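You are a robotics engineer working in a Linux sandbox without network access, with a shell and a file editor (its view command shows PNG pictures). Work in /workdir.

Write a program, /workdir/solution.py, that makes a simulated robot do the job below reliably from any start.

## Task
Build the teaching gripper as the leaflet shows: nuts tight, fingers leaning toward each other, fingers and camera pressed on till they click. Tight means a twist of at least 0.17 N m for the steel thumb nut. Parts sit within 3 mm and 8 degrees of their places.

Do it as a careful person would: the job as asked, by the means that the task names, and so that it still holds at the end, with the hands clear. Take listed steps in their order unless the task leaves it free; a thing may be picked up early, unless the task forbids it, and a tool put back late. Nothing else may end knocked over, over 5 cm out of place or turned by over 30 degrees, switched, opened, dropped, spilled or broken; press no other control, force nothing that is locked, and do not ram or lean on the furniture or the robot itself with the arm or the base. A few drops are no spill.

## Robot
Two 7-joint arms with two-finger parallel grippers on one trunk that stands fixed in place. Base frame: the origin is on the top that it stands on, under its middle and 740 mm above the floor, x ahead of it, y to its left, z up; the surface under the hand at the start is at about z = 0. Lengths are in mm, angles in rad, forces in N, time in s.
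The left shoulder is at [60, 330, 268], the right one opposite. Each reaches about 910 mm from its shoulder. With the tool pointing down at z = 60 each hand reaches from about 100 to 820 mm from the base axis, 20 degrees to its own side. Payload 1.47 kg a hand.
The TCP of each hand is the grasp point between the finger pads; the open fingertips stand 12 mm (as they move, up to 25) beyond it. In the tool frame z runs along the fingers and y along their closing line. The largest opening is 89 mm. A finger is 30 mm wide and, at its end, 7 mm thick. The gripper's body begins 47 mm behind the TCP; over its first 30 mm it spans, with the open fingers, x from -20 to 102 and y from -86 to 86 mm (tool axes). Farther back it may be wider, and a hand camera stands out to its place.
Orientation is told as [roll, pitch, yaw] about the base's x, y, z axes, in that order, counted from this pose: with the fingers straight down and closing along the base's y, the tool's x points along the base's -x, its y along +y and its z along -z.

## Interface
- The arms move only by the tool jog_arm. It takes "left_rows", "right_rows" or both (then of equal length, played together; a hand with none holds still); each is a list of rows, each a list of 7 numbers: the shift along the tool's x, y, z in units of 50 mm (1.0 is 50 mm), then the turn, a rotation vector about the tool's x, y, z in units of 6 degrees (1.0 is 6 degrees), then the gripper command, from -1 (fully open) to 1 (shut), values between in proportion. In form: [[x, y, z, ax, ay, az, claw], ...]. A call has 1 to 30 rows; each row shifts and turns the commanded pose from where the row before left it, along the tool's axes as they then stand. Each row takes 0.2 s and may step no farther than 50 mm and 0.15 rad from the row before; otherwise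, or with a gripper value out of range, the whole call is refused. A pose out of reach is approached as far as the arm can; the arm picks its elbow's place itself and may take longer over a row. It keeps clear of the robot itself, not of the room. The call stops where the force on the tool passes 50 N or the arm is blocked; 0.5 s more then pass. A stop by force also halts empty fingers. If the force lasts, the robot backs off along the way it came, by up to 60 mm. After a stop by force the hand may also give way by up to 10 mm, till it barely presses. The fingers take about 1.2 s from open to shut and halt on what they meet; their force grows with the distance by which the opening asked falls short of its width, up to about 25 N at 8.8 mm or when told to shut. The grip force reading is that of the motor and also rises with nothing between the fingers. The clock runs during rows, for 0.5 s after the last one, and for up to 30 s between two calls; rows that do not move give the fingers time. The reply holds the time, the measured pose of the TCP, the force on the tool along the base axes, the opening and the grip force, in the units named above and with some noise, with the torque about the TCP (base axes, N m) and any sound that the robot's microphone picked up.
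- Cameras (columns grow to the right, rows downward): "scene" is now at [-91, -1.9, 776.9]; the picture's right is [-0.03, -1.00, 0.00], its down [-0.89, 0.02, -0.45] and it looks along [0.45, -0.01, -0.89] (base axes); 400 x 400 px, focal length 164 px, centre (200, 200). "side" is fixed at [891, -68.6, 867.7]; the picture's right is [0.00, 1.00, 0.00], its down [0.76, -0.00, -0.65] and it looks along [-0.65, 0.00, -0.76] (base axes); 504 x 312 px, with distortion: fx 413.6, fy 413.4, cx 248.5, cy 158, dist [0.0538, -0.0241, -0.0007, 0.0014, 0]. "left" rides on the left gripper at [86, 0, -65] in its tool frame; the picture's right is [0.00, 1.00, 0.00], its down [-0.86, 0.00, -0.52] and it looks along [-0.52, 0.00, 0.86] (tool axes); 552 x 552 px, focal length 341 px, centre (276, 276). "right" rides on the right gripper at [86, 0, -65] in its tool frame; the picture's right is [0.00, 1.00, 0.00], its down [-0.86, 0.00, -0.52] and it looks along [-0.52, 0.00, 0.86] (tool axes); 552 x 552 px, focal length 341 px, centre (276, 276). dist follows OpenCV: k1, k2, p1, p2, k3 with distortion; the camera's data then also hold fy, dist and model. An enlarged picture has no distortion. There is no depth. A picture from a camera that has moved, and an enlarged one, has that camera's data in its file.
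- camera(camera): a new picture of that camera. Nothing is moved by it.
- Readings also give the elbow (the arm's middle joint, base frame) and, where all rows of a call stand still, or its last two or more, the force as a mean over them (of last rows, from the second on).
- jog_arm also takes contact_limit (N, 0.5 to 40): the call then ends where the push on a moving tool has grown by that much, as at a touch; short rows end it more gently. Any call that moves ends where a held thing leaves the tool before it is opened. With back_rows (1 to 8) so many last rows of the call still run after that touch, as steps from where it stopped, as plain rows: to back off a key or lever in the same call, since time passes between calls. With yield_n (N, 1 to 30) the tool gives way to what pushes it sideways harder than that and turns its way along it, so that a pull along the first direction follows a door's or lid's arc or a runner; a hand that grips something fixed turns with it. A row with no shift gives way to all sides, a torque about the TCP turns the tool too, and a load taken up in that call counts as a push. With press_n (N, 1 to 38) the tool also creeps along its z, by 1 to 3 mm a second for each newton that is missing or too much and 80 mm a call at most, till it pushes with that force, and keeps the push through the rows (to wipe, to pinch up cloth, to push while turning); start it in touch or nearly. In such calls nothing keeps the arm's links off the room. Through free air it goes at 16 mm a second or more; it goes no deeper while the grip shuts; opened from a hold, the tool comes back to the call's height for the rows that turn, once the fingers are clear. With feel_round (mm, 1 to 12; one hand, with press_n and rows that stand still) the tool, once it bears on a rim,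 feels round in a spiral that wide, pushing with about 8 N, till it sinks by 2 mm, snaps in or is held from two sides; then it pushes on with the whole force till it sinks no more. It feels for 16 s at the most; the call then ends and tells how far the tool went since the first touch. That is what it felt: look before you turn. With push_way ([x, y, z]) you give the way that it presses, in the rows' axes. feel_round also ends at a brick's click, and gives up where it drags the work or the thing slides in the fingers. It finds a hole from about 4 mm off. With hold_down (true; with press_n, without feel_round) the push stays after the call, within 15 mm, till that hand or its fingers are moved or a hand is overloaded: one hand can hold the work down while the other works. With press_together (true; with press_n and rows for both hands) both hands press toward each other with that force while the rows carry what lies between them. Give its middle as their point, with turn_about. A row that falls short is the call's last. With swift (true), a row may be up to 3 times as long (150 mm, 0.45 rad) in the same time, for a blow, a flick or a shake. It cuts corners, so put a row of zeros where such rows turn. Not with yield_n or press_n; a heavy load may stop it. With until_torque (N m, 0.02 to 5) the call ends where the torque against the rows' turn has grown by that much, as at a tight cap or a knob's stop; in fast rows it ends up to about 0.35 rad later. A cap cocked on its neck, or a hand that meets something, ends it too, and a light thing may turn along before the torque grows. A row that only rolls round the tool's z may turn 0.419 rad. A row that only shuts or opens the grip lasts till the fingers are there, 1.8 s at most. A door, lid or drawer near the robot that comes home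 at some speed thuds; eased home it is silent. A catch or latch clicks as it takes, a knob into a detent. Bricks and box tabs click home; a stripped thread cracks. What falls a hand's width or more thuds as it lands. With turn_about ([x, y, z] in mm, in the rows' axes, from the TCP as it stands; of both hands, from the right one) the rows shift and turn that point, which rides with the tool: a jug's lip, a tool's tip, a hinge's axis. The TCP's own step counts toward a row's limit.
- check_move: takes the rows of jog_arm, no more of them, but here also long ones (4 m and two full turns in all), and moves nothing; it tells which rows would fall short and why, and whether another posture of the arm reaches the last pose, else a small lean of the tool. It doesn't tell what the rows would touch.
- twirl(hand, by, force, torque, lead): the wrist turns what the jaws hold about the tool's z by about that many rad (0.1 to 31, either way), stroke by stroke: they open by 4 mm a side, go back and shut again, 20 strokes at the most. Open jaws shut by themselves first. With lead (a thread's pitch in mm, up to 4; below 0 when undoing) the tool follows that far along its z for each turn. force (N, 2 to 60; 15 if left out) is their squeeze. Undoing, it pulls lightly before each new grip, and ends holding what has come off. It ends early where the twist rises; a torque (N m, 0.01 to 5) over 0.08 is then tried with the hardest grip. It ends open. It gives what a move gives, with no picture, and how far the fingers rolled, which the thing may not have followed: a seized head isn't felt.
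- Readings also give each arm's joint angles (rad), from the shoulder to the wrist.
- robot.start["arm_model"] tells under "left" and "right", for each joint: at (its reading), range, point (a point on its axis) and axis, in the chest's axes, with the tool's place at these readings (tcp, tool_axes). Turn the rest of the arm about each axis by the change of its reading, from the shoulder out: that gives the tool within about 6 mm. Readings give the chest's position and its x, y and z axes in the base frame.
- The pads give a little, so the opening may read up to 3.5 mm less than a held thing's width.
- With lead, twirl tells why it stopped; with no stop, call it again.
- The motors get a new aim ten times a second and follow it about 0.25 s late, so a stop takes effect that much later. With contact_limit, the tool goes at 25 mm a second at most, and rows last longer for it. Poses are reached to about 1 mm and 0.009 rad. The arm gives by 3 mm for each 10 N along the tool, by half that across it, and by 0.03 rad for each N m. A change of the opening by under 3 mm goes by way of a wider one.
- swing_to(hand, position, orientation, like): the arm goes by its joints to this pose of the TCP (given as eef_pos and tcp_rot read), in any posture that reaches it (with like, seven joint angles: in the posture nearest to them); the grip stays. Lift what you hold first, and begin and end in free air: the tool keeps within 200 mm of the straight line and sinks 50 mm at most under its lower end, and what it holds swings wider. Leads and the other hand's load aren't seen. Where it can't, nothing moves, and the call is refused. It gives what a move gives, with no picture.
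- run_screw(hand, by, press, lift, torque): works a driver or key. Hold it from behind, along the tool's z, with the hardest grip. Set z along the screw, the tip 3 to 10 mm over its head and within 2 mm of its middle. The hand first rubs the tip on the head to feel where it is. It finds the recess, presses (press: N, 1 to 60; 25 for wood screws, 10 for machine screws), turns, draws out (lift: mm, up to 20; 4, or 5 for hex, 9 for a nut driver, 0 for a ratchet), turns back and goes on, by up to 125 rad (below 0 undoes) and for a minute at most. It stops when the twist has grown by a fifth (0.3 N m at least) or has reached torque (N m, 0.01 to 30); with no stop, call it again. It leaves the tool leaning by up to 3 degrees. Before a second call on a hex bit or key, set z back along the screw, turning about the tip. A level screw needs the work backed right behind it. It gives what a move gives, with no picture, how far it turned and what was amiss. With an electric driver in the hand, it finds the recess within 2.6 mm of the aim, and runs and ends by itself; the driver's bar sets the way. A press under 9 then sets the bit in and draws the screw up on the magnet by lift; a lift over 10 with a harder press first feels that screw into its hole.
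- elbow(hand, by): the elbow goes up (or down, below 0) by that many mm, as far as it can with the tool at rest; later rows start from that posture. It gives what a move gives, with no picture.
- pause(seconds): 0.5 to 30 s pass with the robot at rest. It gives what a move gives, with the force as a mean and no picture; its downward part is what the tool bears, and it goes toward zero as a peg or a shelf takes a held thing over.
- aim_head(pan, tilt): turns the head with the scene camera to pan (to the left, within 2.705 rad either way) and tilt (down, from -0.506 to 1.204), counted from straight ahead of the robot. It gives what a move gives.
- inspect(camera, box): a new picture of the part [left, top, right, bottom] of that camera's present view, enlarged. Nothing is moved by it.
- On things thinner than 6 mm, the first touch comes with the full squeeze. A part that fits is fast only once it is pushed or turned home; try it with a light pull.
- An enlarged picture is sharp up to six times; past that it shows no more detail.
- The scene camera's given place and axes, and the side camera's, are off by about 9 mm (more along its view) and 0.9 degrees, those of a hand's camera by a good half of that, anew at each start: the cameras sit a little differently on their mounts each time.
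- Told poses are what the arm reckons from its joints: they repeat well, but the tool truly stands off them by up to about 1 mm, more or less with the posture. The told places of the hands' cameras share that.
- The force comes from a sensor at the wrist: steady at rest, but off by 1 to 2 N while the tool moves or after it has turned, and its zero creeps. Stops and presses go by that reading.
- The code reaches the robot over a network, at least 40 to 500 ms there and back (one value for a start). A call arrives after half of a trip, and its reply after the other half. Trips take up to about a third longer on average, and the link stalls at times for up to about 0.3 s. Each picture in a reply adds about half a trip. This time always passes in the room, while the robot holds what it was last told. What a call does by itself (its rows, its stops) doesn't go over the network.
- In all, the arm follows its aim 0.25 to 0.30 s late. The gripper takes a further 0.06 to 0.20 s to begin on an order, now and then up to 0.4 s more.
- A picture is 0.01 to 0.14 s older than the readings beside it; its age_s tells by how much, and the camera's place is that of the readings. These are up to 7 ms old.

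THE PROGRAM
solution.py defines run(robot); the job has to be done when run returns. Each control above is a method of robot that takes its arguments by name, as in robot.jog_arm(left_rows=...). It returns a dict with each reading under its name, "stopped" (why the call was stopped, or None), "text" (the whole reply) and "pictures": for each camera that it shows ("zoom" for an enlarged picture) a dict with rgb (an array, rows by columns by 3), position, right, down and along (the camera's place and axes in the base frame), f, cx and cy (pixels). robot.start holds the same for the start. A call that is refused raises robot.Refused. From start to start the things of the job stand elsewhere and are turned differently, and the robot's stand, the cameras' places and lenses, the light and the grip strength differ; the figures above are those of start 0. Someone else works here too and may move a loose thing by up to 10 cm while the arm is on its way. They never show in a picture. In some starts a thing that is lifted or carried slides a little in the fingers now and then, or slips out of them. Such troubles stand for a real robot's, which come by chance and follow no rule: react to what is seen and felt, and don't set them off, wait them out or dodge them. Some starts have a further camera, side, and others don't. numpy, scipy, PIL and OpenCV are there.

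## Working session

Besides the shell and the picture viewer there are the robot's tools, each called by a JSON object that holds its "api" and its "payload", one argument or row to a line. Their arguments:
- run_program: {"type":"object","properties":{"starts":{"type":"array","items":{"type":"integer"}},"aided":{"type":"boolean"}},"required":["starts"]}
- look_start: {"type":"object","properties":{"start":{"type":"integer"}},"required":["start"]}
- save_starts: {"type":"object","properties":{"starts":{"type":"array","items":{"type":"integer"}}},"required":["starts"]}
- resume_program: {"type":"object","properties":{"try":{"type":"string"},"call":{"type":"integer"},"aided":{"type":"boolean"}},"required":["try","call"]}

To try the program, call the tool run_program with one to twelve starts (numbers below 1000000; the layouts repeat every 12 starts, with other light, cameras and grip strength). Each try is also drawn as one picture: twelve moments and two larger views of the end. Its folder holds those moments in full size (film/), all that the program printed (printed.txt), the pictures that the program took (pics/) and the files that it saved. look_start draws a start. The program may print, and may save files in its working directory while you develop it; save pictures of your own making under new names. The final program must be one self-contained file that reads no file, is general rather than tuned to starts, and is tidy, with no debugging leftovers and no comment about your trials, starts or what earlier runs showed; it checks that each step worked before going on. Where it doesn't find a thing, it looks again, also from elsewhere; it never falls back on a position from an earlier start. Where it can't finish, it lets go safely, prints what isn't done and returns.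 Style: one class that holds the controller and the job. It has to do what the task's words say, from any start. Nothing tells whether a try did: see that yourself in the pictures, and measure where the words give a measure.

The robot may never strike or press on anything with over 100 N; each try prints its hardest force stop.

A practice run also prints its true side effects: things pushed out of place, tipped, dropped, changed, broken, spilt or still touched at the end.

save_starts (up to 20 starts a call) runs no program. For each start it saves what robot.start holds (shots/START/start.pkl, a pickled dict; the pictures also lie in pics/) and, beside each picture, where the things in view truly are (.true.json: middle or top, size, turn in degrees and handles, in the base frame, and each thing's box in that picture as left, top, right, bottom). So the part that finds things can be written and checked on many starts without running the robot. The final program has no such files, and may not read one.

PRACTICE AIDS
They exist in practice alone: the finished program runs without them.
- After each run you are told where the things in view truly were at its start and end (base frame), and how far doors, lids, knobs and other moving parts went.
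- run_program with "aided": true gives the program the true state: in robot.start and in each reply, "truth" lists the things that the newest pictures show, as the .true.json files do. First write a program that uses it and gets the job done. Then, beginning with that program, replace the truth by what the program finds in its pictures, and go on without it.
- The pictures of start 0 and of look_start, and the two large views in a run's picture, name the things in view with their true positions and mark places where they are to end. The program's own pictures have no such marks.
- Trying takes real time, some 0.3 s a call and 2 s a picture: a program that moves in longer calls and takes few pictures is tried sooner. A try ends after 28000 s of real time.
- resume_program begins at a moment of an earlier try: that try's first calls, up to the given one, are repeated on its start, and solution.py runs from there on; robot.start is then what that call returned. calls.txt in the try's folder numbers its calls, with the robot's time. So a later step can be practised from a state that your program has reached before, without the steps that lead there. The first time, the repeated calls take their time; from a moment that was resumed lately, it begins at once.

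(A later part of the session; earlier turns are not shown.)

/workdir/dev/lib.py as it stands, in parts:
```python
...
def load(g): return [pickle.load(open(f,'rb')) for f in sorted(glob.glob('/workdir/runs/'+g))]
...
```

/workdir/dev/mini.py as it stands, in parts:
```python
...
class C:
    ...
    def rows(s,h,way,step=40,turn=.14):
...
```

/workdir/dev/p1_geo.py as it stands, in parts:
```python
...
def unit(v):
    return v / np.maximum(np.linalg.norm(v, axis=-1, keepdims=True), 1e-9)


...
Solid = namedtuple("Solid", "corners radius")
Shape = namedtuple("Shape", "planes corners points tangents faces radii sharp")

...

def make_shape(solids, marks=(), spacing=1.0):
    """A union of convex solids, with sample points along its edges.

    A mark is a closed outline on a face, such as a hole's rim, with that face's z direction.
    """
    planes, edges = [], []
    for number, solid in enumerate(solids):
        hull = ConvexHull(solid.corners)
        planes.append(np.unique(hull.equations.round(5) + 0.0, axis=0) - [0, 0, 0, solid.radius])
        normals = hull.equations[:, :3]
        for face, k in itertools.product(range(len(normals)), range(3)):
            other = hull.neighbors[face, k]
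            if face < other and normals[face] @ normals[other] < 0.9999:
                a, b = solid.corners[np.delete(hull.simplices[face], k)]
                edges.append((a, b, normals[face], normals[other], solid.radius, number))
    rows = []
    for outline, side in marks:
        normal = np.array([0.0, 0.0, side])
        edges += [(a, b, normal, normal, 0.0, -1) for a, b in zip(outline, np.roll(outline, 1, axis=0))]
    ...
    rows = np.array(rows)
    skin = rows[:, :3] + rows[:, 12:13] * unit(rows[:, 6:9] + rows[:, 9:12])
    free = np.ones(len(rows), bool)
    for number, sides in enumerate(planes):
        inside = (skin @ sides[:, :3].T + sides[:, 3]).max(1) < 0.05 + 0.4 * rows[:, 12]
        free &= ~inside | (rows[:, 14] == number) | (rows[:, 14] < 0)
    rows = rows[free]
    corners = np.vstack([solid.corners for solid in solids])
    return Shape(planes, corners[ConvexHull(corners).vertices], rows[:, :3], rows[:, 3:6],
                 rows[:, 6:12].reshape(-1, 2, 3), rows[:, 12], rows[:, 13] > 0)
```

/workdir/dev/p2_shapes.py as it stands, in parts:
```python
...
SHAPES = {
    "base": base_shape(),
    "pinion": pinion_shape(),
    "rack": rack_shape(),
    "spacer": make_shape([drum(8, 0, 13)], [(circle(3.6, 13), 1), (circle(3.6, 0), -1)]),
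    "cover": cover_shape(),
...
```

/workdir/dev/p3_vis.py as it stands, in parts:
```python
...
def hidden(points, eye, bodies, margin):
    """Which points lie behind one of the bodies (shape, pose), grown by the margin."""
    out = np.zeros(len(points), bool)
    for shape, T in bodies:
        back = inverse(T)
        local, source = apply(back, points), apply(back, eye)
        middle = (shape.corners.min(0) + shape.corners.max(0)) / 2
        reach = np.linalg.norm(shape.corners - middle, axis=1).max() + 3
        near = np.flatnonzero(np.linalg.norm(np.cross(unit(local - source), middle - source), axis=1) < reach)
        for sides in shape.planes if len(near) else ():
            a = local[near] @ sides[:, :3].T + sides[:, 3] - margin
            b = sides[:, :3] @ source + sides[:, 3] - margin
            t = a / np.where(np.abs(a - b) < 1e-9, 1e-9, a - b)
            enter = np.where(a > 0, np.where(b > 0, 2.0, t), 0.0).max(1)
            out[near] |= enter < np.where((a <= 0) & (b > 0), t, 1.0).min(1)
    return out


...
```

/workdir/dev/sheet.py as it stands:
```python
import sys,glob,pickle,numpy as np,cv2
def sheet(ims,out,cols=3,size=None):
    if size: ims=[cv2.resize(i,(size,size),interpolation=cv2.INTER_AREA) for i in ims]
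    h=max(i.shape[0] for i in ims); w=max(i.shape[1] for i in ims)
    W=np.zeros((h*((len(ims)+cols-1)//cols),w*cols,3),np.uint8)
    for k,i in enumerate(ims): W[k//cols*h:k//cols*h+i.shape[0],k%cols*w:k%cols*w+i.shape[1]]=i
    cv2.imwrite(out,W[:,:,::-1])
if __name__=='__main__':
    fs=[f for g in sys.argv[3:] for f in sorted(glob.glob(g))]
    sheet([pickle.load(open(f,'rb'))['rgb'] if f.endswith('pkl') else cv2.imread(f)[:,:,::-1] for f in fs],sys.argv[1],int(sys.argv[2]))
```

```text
truly, at the end (base frame, mm): brass pinion middle [241.0, 160.0, 6.0], turned -89.0 degrees; toothed rack middle [157.0, 198.0, 20.0], turned -82.0 degrees; toothed rack middle [340.0, 264.0, 20.0], turned -103.0 degrees; spacer middle [130.0, -119.0, 7.0], turned -86.0 degrees; spacer middle [334.0, -241.0, 7.0], turned -101.0 degrees; spacer middle [283.0, -149.0, 7.0], turned -84.0 degrees; spacer middle [195.0, -148.0, 7.0], turned -98.0 degrees; slotted cover middle [413.0, -252.0, 19.0], turned -93.0 degrees; rubber tip middle [225.0, -56.0, 12.0], turned -93.0 degrees; rubber tip middle [261.0, 11.0, 12.0], turned -94.0 degrees; steel thumb nut middle [141.0, -192.0, 8.0], turned -82.0 degrees; steel thumb nut middle [149.0, -348.0, 8.0], turned -75.0 degrees; steel thumb nut middle [270.0, -282.0, 8.0], turned -105.0 degrees; steel thumb nut middle [193.0, -280.0, 8.0], turned -54.0 degrees; gripper finger middle [465.0, 61.0, 34.0], turned -111.0 degrees; gripper finger middle [450.0, 198.0, 34.0], turned -79.0 degrees
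1  1.383 -0.701] dq [-0.002  0.008  0.003 -0.004  0.001  0.003 -0.002] max move 1.54 real 3.1 sim 3.4 None
shot over (552, 552, 3) 340.8 1.2
swing left [264.792 350.    233.298] err [ 0.208  0.7    0.602 -0.004  0.003  0.002] q [-0.034 -0.816 -0.037  2.658 -0.037  1.473 -0.05 ] dq [ 0.003  0.004 -0.007 -0.003 -0.001  0.004  0.001] max move 0.68 real 1.8 sim 1.7 None
shot over (552, 552, 3) 340.8 2.0
swing left [170. 660. 330.] err [-0.3    0.4    0.1   -0.003 -0.001  0.005] q [-1.042 -0.452 -0.163  2.175 -0.072  1.414 -1.352] dq [ 0.007  0.003 -0.008 -0.004 -0.     0.003  0.006] max move 1.30 real 3.1 sim 2.5 None
swing right [277.09   19.258 193.497] err [ 0.21   0.042 -0.097 -0.001 -0.001  0.001] q [ 0.921 -0.168  0.256  2.356 -0.396  0.969  1.753] dq [-0.083 -0.005  0.081  0.002  0.014 -0.006 -0.011] max move 3.10 real 4.8 sim 4.2 None
shot base (552, 552, 3) 340.8 1.7
swing right [330.222   0.611 203.812] err [ 0.578  0.089 -0.412 -0.003  0.001 -0.   ] q [ 0.746 -0.115  0.136  2.239  0.018  1.017 -0.351] dq [ 0.092  0.005 -0.089 -0.005 -0.015  0.002  0.012] max move 2.09 real 3.7 sim 3.3 None
shot base (552, 552, 3) 340.8 1.4
swing right [382.91  -19.258 193.497] err [-0.11  -0.042  0.003  0.001 -0.002 -0.005] q [ 0.59   0.118  0.031  1.996  0.312  1.257 -2.303] dq [ 0.092 -0.003 -0.096  0.004  0.011 -0.004 -0.006] max move 1.96 real 2.9 sim 3.1 None
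shot base (552, 552, 3) 340.8 1.5
shot jaws (552, 552, 3) 495.0 1.1
shot jaws (552, 552, 3) 495.0 1.1
swing right [ 448.024 -278.539  238.496] err [ 0.076  1.439  0.004 -0.001 -0.001  0.003] q [-0.111 -0.121  0.063  2.141  0.322  1.339 -2.253] dq [ 0.02   0.001 -0.016 -0.001 -0.003 -0.002  0.003] max move 0.79 real 2.4 sim 2.3 None
shot over (552, 552, 3) 340.8 1.1
swing right [ 200.83  -202.668  238.496] err [ 0.27  -0.132 -0.096 -0.003  0.003  0.001] q [ 0.545 -1.507 -0.083  2.982  0.151  1.383 -0.701] dq [ 0.     0.008  0.001 -0.001  0.001 -0.002 -0.002] max move 1.55 real 3.2 sim 3.4 None
shot over (552, 552, 3) 340.8 1.8
swing right [ 264.792 -350.     233.298] err [-0.092  0.4    0.202  0.005  0.003 -0.   ] q [-0.034 -0.815 -0.037  2.658 -0.037  1.473 -0.05 ] dq [ 0.006  0.003 -0.008 -0.003 -0.     0.002  0.001] max move 0.68 real 1.5 sim 1.7 None
shot over (552, 552, 3) 340.8 1.0
swing right [ 170. -660.  330.] err [ 0.    -0.3    0.     0.005 -0.001 -0.002] q [-1.042 -0.452 -0.163  2.175 -0.072  1.414 -1.352] dq [ 0.005  0.005 -0.006 -0.004 -0.     0.003  0.003] max move 1.30 real 2.4 sim 2.5 None

start 8: the program ran to its end; ended at 62 s after 46 calls; force stops 0; side effects: none; picture: runs/008_start8/film.png
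truly, at the start (base frame, mm): brass pinion middle [295.0, 75.0, 6.0], turned -114.0 degrees; toothed rack middle [100.0, 175.0, 20.0], turned -115.0 degrees; toothed rack middle [278.0, 206.0, 20.0], turned -107.0 degrees; spacer middle [164.0, -202.0, 7.0], turned -69.0 degrees; spacer middle [280.0, -234.0, 7.0], turned -98.0 degrees; spacer middle [109.0, -126.0, 7.0], turned -117.0 degrees; spacer middle [159.0, -266.0, 7.0], turned -62.0 degrees; slotted cover middle [439.0, -342.0, 19.0], turned -108.0 degrees; rubber tip middle [214.0, -95.0, 12.0], turned -68.0 degrees; rubber tip middle [202.0, 73.0, 12.0], turned -78.0 degrees; steel thumb nut middle [328.0, -259.0, 8.0], turned -60.0 degrees; steel thumb nut middle [327.0, -435.0, 8.0], turned -115.0 degrees; steel thumb nut middle [222.0, -339.0, 8.0], turned -74.0 degrees; steel thumb nut middle [265.0, -285.0, 8.0], turned -111.0 degrees; gripper finger middle [383.0, 150.0, 34.0], turned -109.0 degrees; gripper finger middle [342.0, 267.0, 34.0], turned -92.0 degrees
truly, at the end (base frame, mm): brass pinion middle [295.0, 75.0, 6.0], turned -114.0 degrees; toothed rack middle [100.0, 175.0, 20.0], turned -115.0 degrees; toothed rack middle [278.0, 206.0, 20.0], turned -107.0 degrees; spacer middle [164.0, -202.0, 7.0], turned -69.0 degrees; spacer middle [280.0, -234.0, 7.0], turned -98.0 degrees; spacer middle [109.0, -126.0, 7.0], turned -117.0 degrees; spacer middle [159.0, -266.0, 7.0], turned -62.0 degrees; slotted cover middle [439.0, -342.0, 19.0], turned -108.0 degrees; rubber tip middle [214.0, -95.0, 12.0], turned -68.0 degrees; rubber tip middle [202.0, 73.0, 12.0], turned -78.0 degrees; steel thumb nut middle [328.0, -259.0, 8.0], turned -60.0 degrees; steel thumb nut middle [327.0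, -435.0, 8.0], turned -115.0 degrees; steel thumb nut middle [222.0, -339.0, 8.0], turned -74.0 degrees; steel thumb nut middle [265.0, -285.0, 8.0], turned -111.0 degrees; gripper finger middle [383.0, 150.0, 34.0], turned -109.0 degrees; gripper finger middle [342.0, 267.0, 34.0], turned -92.0 degrees
1  1.383 -0.701] dq [ 0.001  0.005  0.001 -0.002 -0.001 -0.001 -0.001] max move 1.54 real 3.7 sim 3.7 None
shot over (552, 552, 3) 340.8 1.8
swing left [264.792 350.    233.298] err [ 0.708  0.2    0.702 -0.     0.     0.004] q [-0.034 -0.816 -0.037  2.659 -0.037  1.473 -0.05 ] dq [ 0.006  0.003 -0.005 -0.004 -0.003  0.     0.006] max move 0.69 real 1.7 sim 1.8 None
shot over (552, 552, 3) 340.8 1.4
swing left [170. 660. 330.] err [-0.2    0.1    0.1   -0.002  0.     0.004] q [-1.042 -0.452 -0.163  2.176 -0.072  1.413 -1.352] dq [ 0.002  0.002 -0.001 -0.003 -0.001  0.002  0.003] max move 1.31 real 2.8 sim 2.8 None
swing right [277.09   19.258 193.497] err [-0.59   0.342  0.203 -0.006 -0.002  0.002] q [ 0.915 -0.168  0.262  2.356 -0.395  0.968  1.753] dq [-0.069 -0.001  0.07  -0.003  0.011  0.002 -0.009] max move 3.11 real 4.9 sim 4.3 None
shot base (552, 552, 3) 340.8 1.9
swing right [330.222   0.611 203.812] err [ 0.078 -0.311 -0.012 -0.002 -0.005 -0.002] q [ 0.743 -0.114  0.138  2.239  0.019  1.016 -0.351] dq [ 0.098 -0.001 -0.093  0.002 -0.019 -0.002  0.016] max move 2.09 real 3.9 sim 3.5 None
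shot base (552, 552, 3) 340.8 1.5
swing right [382.91  -19.258 193.497] err [-0.11  -0.242 -0.197  0.004  0.     0.004] q [ 0.592  0.118  0.029  1.996  0.312  1.256 -2.303] dq [ 0.089 -0.001 -0.094  0.001  0.014  0.002 -0.017] max move 1.97 real 3.5 sim 3.3 None
shot base (552, 552, 3) 340.8 1.8
shot jaws (552, 552, 3) 495.0 1.2
shot jaws (552, 552, 3) 495.0 1.2
swing right [ 448.024 -278.539  238.496] err [-0.724 -0.961  0.104  0.002 -0.002  0.   ] q [-0.113 -0.121  0.065  2.141  0.323  1.338 -2.253] dq [ 0.005 -0.003 -0.007  0.004  0.    -0.001 -0.004] max move 0.79 real 2.4 sim 1.6 None
shot over (552, 552, 3) 340.8 0.9
swing right [ 200.83  -202.668  238.496] err [-0.23  -0.132 -0.196 -0.001  0.001  0.002] q [ 0.545 -1.507 -0.083  2.983  0.152  1.383 -0.701] dq [ 0.001  0.001 -0.001 -0.    -0.002  0.001 -0.001] max move 1.56 real 2.7 sim 2.9 None
shot over (552, 552, 3) 340.8 1.1
swing right [ 264.792 -350.     233.298] err [ 0.008 -0.3   -0.698  0.001 -0.001 -0.006] q [-0.034 -0.816 -0.036  2.659 -0.036  1.472 -0.05 ] dq [ 0.006  0.001 -0.008  0.001 -0.004 -0.001  0.008] max move 0.69 real 1.6 sim 1.9 None
shot over (552, 552, 3) 340.8 1.4
swing right [ 170. -660.  330.] err [-0.5    0.    -0.1    0.002  0.     0.002] q [-1.042 -0.452 -0.162  2.176 -0.072  1.413 -1.352] dq [-0.007  0.002  0.003 -0.001  0.002  0.002 -0.004] max move 1.31 real 2.7 sim 2.7 None

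start 9: the program ran to its end; ended at 59 s after 46 calls; force stops 0; side effects: none; picture: runs/008_start9/film.png
truly, at the start (base frame, mm): brass pinion middle [160.0, 59.0, 6.0], turned -84.0 degrees; toothed rack middle [151.0, 246.0, 20.0], turned -82.0 degrees; toothed rack middle [340.0, 260.0, 20.0], turned -115.0 degrees; spacer middle [117.0, -92.0, 7.0], turned -126.0 degrees; spacer middle [185.0, -147.0, 7.0], turned -92.0 degrees; spacer middle [163.0, -43.0, 7.0], turned -101.0 degrees; spacer middle [386.0, -174.0, 7.0], turned -129.0 degrees; slotted cover middle [525.0, -286.0, 19.0], turned -85.0 degrees; rubber tip middle [262.0, 34.0, 12.0], turned -121.0 degrees; rubber tip middle [227.0, 105.0, 12.0], turned -132.0 degrees; steel thumb nut middle [204.0, -296.0, 8.0], turned -95.0 degrees; steel thumb nut middle [191.0, -343.0, 8.0], turned -107.0 degrees; steel thumb nut middle [398.0, -273.0, 8.0], turned -73.0 degrees; steel thumb nut middle [402.0, -355.0, 8.0], turned -126.0 degrees; gripper finger middle [387.0, 174.0, 34.0], turned -47.0 degrees; gripper finger middle [425.0, 265.0, 34.0], turned -106.0 degrees
truly, at the end (base frame, mm): brass pinion middle [160.0, 59.0, 6.0], turned -84.0 degrees; toothed rack middle [151.0, 246.0, 20.0], turned -82.0 degrees; toothed rack middle [340.0, 260.0, 20.0], turned -115.0 degrees; spacer middle [117.0, -92.0, 7.0], turned -126.0 degrees; spacer middle [185.0, -147.0, 7.0], turned -92.0 degrees; spacer middle [163.0, -43.0, 7.0], turned -101.0 degrees; spacer middle [386.0, -174.0, 7.0], turned -129.0 degrees; slotted cover middle [525.0, -286.0, 19.0], turned -85.0 degrees; rubber tip middle [262.0, 34.0, 12.0], turned -121.0 degrees; rubber tip middle [227.0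, 105.0, 12.0], turned -132.0 degrees; steel thumb nut middle [204.0, -296.0, 8.0], turned -95.0 degrees; steel thumb nut middle [191.0, -343.0, 8.0], turned -107.0 degrees; steel thumb nut middle [398.0, -273.0, 8.0], turned -73.0 degrees; steel thumb nut middle [402.0, -355.0, 8.0], turned -126.0 degrees; gripper finger middle [387.0, 174.0, 34.0], turned -47.0 degrees; gripper finger middle [425.0, 265.0, 34.0], turned -106.0 degrees
2  1.381 -0.701] dq [ 0.001 -0.002 -0.002  0.002 -0.002  0.001 -0.001] max move 1.55 real 2.7 sim 2.9 None
shot over (552, 552, 3) 340.8 1.0
swing left [264.792 350.    233.298] err [ 0.308 -0.1   -0.098 -0.004  0.001  0.002] q [-0.035 -0.815 -0.036  2.659 -0.036  1.472 -0.05 ] dq [ 0.007  0.003 -0.009 -0.003 -0.002  0.001  0.003] max move 0.69 real 1.9 sim 1.7 None
shot over (552, 552, 3) 340.8 1.4
swing left [170. 660. 330.] err [-0.3    0.2    0.2   -0.002 -0.003 -0.002] q [-1.043 -0.452 -0.161  2.176 -0.071  1.413 -1.352] dq [ 0.006  0.    -0.008 -0.001  0.001  0.001 -0.002] max move 1.30 real 2.7 sim 2.6 None
swing right [277.09   19.258 193.497] err [-0.49   0.442  0.203 -0.001 -0.003 -0.002] q [ 0.921 -0.169  0.255  2.357 -0.396  0.968  1.753] dq [-0.054 -0.002  0.056 -0.001  0.007 -0.001 -0.004] max move 3.11 real 4.4 sim 4.2 None
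shot base (552, 552, 3) 340.8 1.8
swing right [330.222   0.611 203.812] err [-0.122  0.289 -0.212  0.     0.    -0.002] q [ 0.75  -0.115  0.132  2.239  0.018  1.016 -0.351] dq [ 0.009  0.002 -0.01  -0.    -0.001 -0.002  0.004] max move 2.10 real 2.8 sim 3.3 None
shot base (552, 552, 3) 340.8 1.2
swing right [382.91  -19.258 193.497] err [-0.01  -0.142  0.003  0.001 -0.004  0.002] q [ 0.587  0.118  0.033  1.996  0.312  1.256 -2.303] dq [ 0.026 -0.003 -0.024  0.002  0.002 -0.003 -0.004] max move 1.96 real 3.0 sim 3.2 None
shot base (552, 552, 3) 340.8 1.8
shot jaws (552, 552, 3) 495.0 1.0
shot jaws (552, 552, 3) 495.0 1.4
swing right [ 448.024 -278.539  238.496] err [-0.024  0.739  0.104  0.003 -0.004  0.001] q [-0.109 -0.12   0.061  2.141  0.322  1.338 -2.253] dq [ 0.036 -0.002 -0.033  0.002 -0.001 -0.005  0.   ] max move 0.72 real 2.7 sim 2.4 None
shot over (552, 552, 3) 340.8 1.5
swing right [ 200.83  -202.668  238.496] err [ 0.37   0.168 -0.196 -0.003  0.001  0.002] q [ 0.545 -1.507 -0.084  2.983  0.15   1.382 -0.701] dq [-0.     0.006  0.002 -0.002  0.    -0.001 -0.002] max move 1.55 real 3.7 sim 3.5 None
shot over (552, 552, 3) 340.8 1.0
swing right [ 264.792 -350.     233.298] err [ 0.708 -0.4   -0.098  0.002  0.003 -0.001] q [-0.033 -0.815 -0.038  2.658 -0.038  1.472 -0.05 ] dq [ 0.005  0.005 -0.006 -0.003 -0.002  0.001  0.001] max move 0.69 real 1.6 sim 1.7 None
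shot over (552, 552, 3) 340.8 1.7
swing right [ 170. -660.  330.] err [ 0.1   -0.2    0.4    0.002 -0.003 -0.004] q [-1.042 -0.451 -0.163  2.175 -0.072  1.413 -1.352] dq [ 0.005  0.001 -0.006 -0.002  0.002  0.002  0.003] max move 1.30 real 2.9 sim 2.6 None

start 11: the program ran to its end; ended at 72 s after 46 calls; force stops 0; side effects: none; picture: runs/008_start11/film.png
truly, at the start (base frame, mm): brass pinion middle [224.0, 180.0, 6.0], turned -74.0 degrees; toothed rack middle [162.0, 278.0, 20.0], turned -79.0 degrees; toothed rack middle [359.0, 324.0, 20.0], turned -70.0 degrees; spacer middle [177.0, -144.0, 7.0], turned -107.0 degrees; spacer middle [274.0, -127.0, 7.0], turned -107.0 degrees; spacer middle [196.0, -47.0, 7.0], turned -118.0 degrees; spacer middle [381.0, -231.0, 7.0], turned -85.0 degrees; slotted cover middle [539.0, -239.0, 19.0], turned -60.0 degrees; rubber tip middle [310.0, 120.0, 12.0], turned -72.0 degrees; rubber tip middle [235.0, 31.0, 12.0], turned -96.0 degrees; steel thumb nut middle [377.0, -158.0, 8.0], turned -79.0 degrees; steel thumb nut middle [180.0, -333.0, 8.0], turned -101.0 degrees; steel thumb nut middle [323.0, -259.0, 8.0], turned -84.0 degrees; steel thumb nut middle [318.0, -386.0, 8.0], turned -98.0 degrees; gripper finger middle [429.0, 141.0, 34.0], turned -66.0 degrees; gripper finger middle [426.0, 198.0, 34.0], turned -81.0 degrees
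truly, at the end (base frame, mm): brass pinion middle [224.0, 180.0, 6.0], turned -74.0 degrees; toothed rack middle [162.0, 278.0, 20.0], turned -79.0 degrees; toothed rack middle [359.0, 324.0, 20.0], turned -70.0 degrees; spacer middle [177.0, -144.0, 7.0], turned -107.0 degrees; spacer middle [274.0, -127.0, 7.0], turned -107.0 degrees; spacer middle [196.0, -47.0, 7.0], turned -118.0 degrees; spacer middle [381.0, -231.0, 7.0], turned -85.0 degrees; slotted cover middle [539.0, -239.0, 19.0], turned -60.0 degrees; rubber tip middle [310.0, 120.0, 12.0], turned -72.0 degrees; rubber tip middle [235.0, 31.0, 12.0], turned -96.0 degrees; steel thumb nut middle [377.0, -158.0, 8.0], turned -79.0 degrees; steel thumb nut middle [180.0, -333.0, 8.0], turned -101.0 degrees; steel thumb nut middle [323.0, -259.0, 8.0], turned -84.0 degrees; steel thumb nut middle [318.0, -386.0, 8.0], turned -98.0 degrees; gripper finger middle [429.0, 141.0, 34.0], turned -66.0 degrees; gripper finger middle [426.0, 198.0, 34.0], turned -81.0 degrees
1  1.382 -0.701] dq [ 0.003  0.003  0.004  0.     0.003 -0.005  0.001] max move 1.54 real 2.7 sim 3.2 None
shot over (552, 552, 3) 340.8 1.4
swing left [264.792 350.    233.298] err [ 0.808 -1.2    0.002 -0.005  0.001  0.001] q [-0.034 -0.815 -0.036  2.658 -0.037  1.473 -0.05 ] dq [ 0.008  0.003 -0.008 -0.002  0.002  0.     0.003] max move 0.69 real 1.7 sim 2.2 None
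shot over (552, 552, 3) 340.8 1.2
swing left [170. 660. 330.] err [-0.2   -0.5    0.    -0.002 -0.003 -0.002] q [-1.043 -0.452 -0.162  2.175 -0.071  1.413 -1.352] dq [-0.001 -0.002 -0.     0.001  0.001  0.001 -0.002] max move 1.30 real 2.7 sim 3.0 None
swing right [277.09   19.258 193.497] err [-0.69   0.042 -0.497 -0.002  0.001 -0.002] q [ 0.918 -0.168  0.259  2.356 -0.396  0.969  1.753] dq [-0.075 -0.003  0.074  0.     0.016 -0.004 -0.009] max move 3.11 real 5.0 sim 4.4 None
shot base (552, 552, 3) 340.8 1.0
swing right [330.222   0.611 203.812] err [ 0.178 -0.211 -0.112  0.     0.     0.002] q [ 0.744 -0.115  0.137  2.239  0.018  1.017 -0.351] dq [ 0.096  0.002 -0.093  0.    -0.011  0.001  0.009] max move 2.09 real 3.4 sim 3.8 None
shot base (552, 552, 3) 340.8 1.3
swing right [382.91  -19.258 193.497] err [-0.11   0.058 -0.197 -0.001  0.002  0.001] q [ 0.59   0.118  0.03   1.996  0.312  1.256 -2.303] dq [ 0.092  0.002 -0.096 -0.003  0.011  0.006 -0.01 ] max move 1.96 real 2.9 sim 3.6 None
shot base (552, 552, 3) 340.8 1.0
shot jaws (552, 552, 3) 495.0 1.5
shot jaws (552, 552, 3) 495.0 1.0
swing right [ 448.024 -278.539  238.496] err [-0.124  0.639  0.304 -0.004 -0.     0.003] q [-0.113 -0.121  0.064  2.141  0.322  1.339 -2.253] dq [ 0.048 -0.001 -0.041  0.001 -0.008 -0.002  0.007] max move 0.79 real 2.6 sim 2.5 None
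shot over (552, 552, 3) 340.8 1.7
swing right [ 200.83  -202.668  238.496] err [ 0.27   0.268 -0.096  0.003 -0.003  0.001] q [ 0.545 -1.507 -0.083  2.983  0.151  1.383 -0.701] dq [-0.002 -0.003 -0.001  0.002  0.001 -0.002 -0.004] max move 1.54 real 3.9 sim 4.1 None
shot over (552, 552, 3) 340.8 1.1
swing right [ 264.792 -350.     233.298] err [ 0.308 -0.5    0.702  0.003  0.    -0.004] q [-0.034 -0.815 -0.036  2.658 -0.036  1.473 -0.05 ] dq [ 0.003  0.003 -0.008 -0.003 -0.002  0.     0.003] max move 0.70 real 1.8 sim 2.3 None
shot over (552, 552, 3) 340.8 1.2
swing right [ 170. -660.  330.] err [-0.6   -0.9   -0.2    0.007 -0.001  0.001] q [-1.043 -0.452 -0.162  2.175 -0.071  1.413 -1.352] dq [-0.006  0.009 -0.    -0.006  0.005  0.006 -0.009] max move 1.30 real 2.4 sim 2.9 None
```

```bash
cd /workdir; ls runs; grep -h -E "REFUSED|no posture" runs/0*/printed.txt | cut -c1-330
```

```text
002_start0
003_start0
004_start0
005_start0
006_start0
007_start10
008_start0
008_start1
008_start11
008_start2
008_start3
008_start4
008_start5
008_start6
008_start7
008_start8
008_start9
```

```bash
cd /workdir; python - <<'EOF'
import re
p='dev/p1_geo.py'; s=open(p).read()
s=s.replace('Shape = namedtuple("Shape", "planes corners points tangents faces radii sharp")','Shape = namedtuple("Shape", "planes corners middle skin points tangents faces radii sharp")')
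s=s.replace('''def make_shape(solids, marks=(), spacing=1.0):
    """A union of convex solids, with sample points along its edges.
''','''def thinned(points, spacing):
    return points[np.unique(np.round(points / spacing), axis=0, return_index=True)[1]]


def face_points(solid, sides, spacing):
    """Points spread over the faces of a convex solid."""
    low, high = solid.corners.min(0) - solid.radius, solid.corners.max(0) + solid.radius
    grid = np.stack(np.meshgrid(*[np.linspace(a, b, 2 + int((b - a) / spacing)) for a, b in zip(low, high)]), -1)
    grid = grid.reshape(-1, 3)
    depths = grid @ sides[:, :3].T + sides[:, 3]
    depth = depths.max(1)
    return (grid - depth[:, None] * sides[depths.argmax(1), :3])[(depth < 0.01) & (depth > -0.8 * spacing)]


def make_shape(solids, marks=(), spacing=1.0):
    """A union of convex solids, with sample points along its edges and over its skin.
''')
s=s.replace('''    planes, edges = [], []
''','''    planes, edges, faces = [], [], []
''').replace('''        normals = hull.equations[:, :3]
''','''        faces.append(face_points(solid, planes[-1], 3 * spacing))
        normals = hull.equations[:, :3]
''').replace('''    return Shape(planes, corners[ConvexHull(corners).vertices], rows[:, :3], rows[:, 3:6],
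                 rows[:, 6:12].reshape(-1, 2, 3), rows[:, 12], rows[:, 13] > 0)''','''    return Shape(planes, corners[ConvexHull(corners).vertices], (corners.min(0) + corners.max(0)) / 2,
                 thinned(np.vstack([skin[free]] + faces), 2 * spacing), rows[:, :3], rows[:, 3:6],
                 rows[:, 6:12].reshape(-1, 2, 3), rows[:, 12], rows[:, 13] > 0)''')
open(p,'w').write(s)
p='dev/p3_vis.py'; s=open(p).read()
s=s.replace('''        middle = (shape.corners.min(0) + shape.corners.max(0)) / 2
        reach = np.linalg.norm(shape.corners - middle, axis=1).max() + 3
        near = np.flatnonzero(np.linalg.norm(np.cross(unit(local - source), middle - source), axis=1) < reach)
''','''        aside = np.linalg.norm(np.cross(unit(local - source), shape.middle - source), axis=1)
        near = np.flatnonzero(aside < radius_of(shape) + 3)
''')
open(p,'w').write(s)
open('dev/p1_geo.py','a').write('''def radius_of(shape):
    return np.linalg.norm(shape.corners - shape.middle, axis=1).max()


''')
EOF
python - <<'EOF'
import sys,time; sys.path.insert(0,'/workdir/dev')
t=time.time()
from lib import *
print(time.time()-t)
for k,s in SHAPES.items(): print(k,len(s.points),len(s.skin),sum(len(p) for p in s.planes))
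ims=[]
for s in (1,3,5,6,8,11):
    D=load(f'008_start{s}/shot_*.pkl')
    ims+=[D[i]['rgb'] for i in (1,3,4,12,21)]
sheet(ims,'/workdir/pics/a.png',5,330)
EOF
```

```text
1.0151867866516113
base 5044 5588 428
pinion 1856 890 254
rack 1612 1488 154
spacer 784 290 50
cover 1412 2230 6
nut 1168 530 148
finger 606 1008 22
tip 280 404 6
camera 692 862 40
stand 276 354 6
leaflet 720 280 6
```

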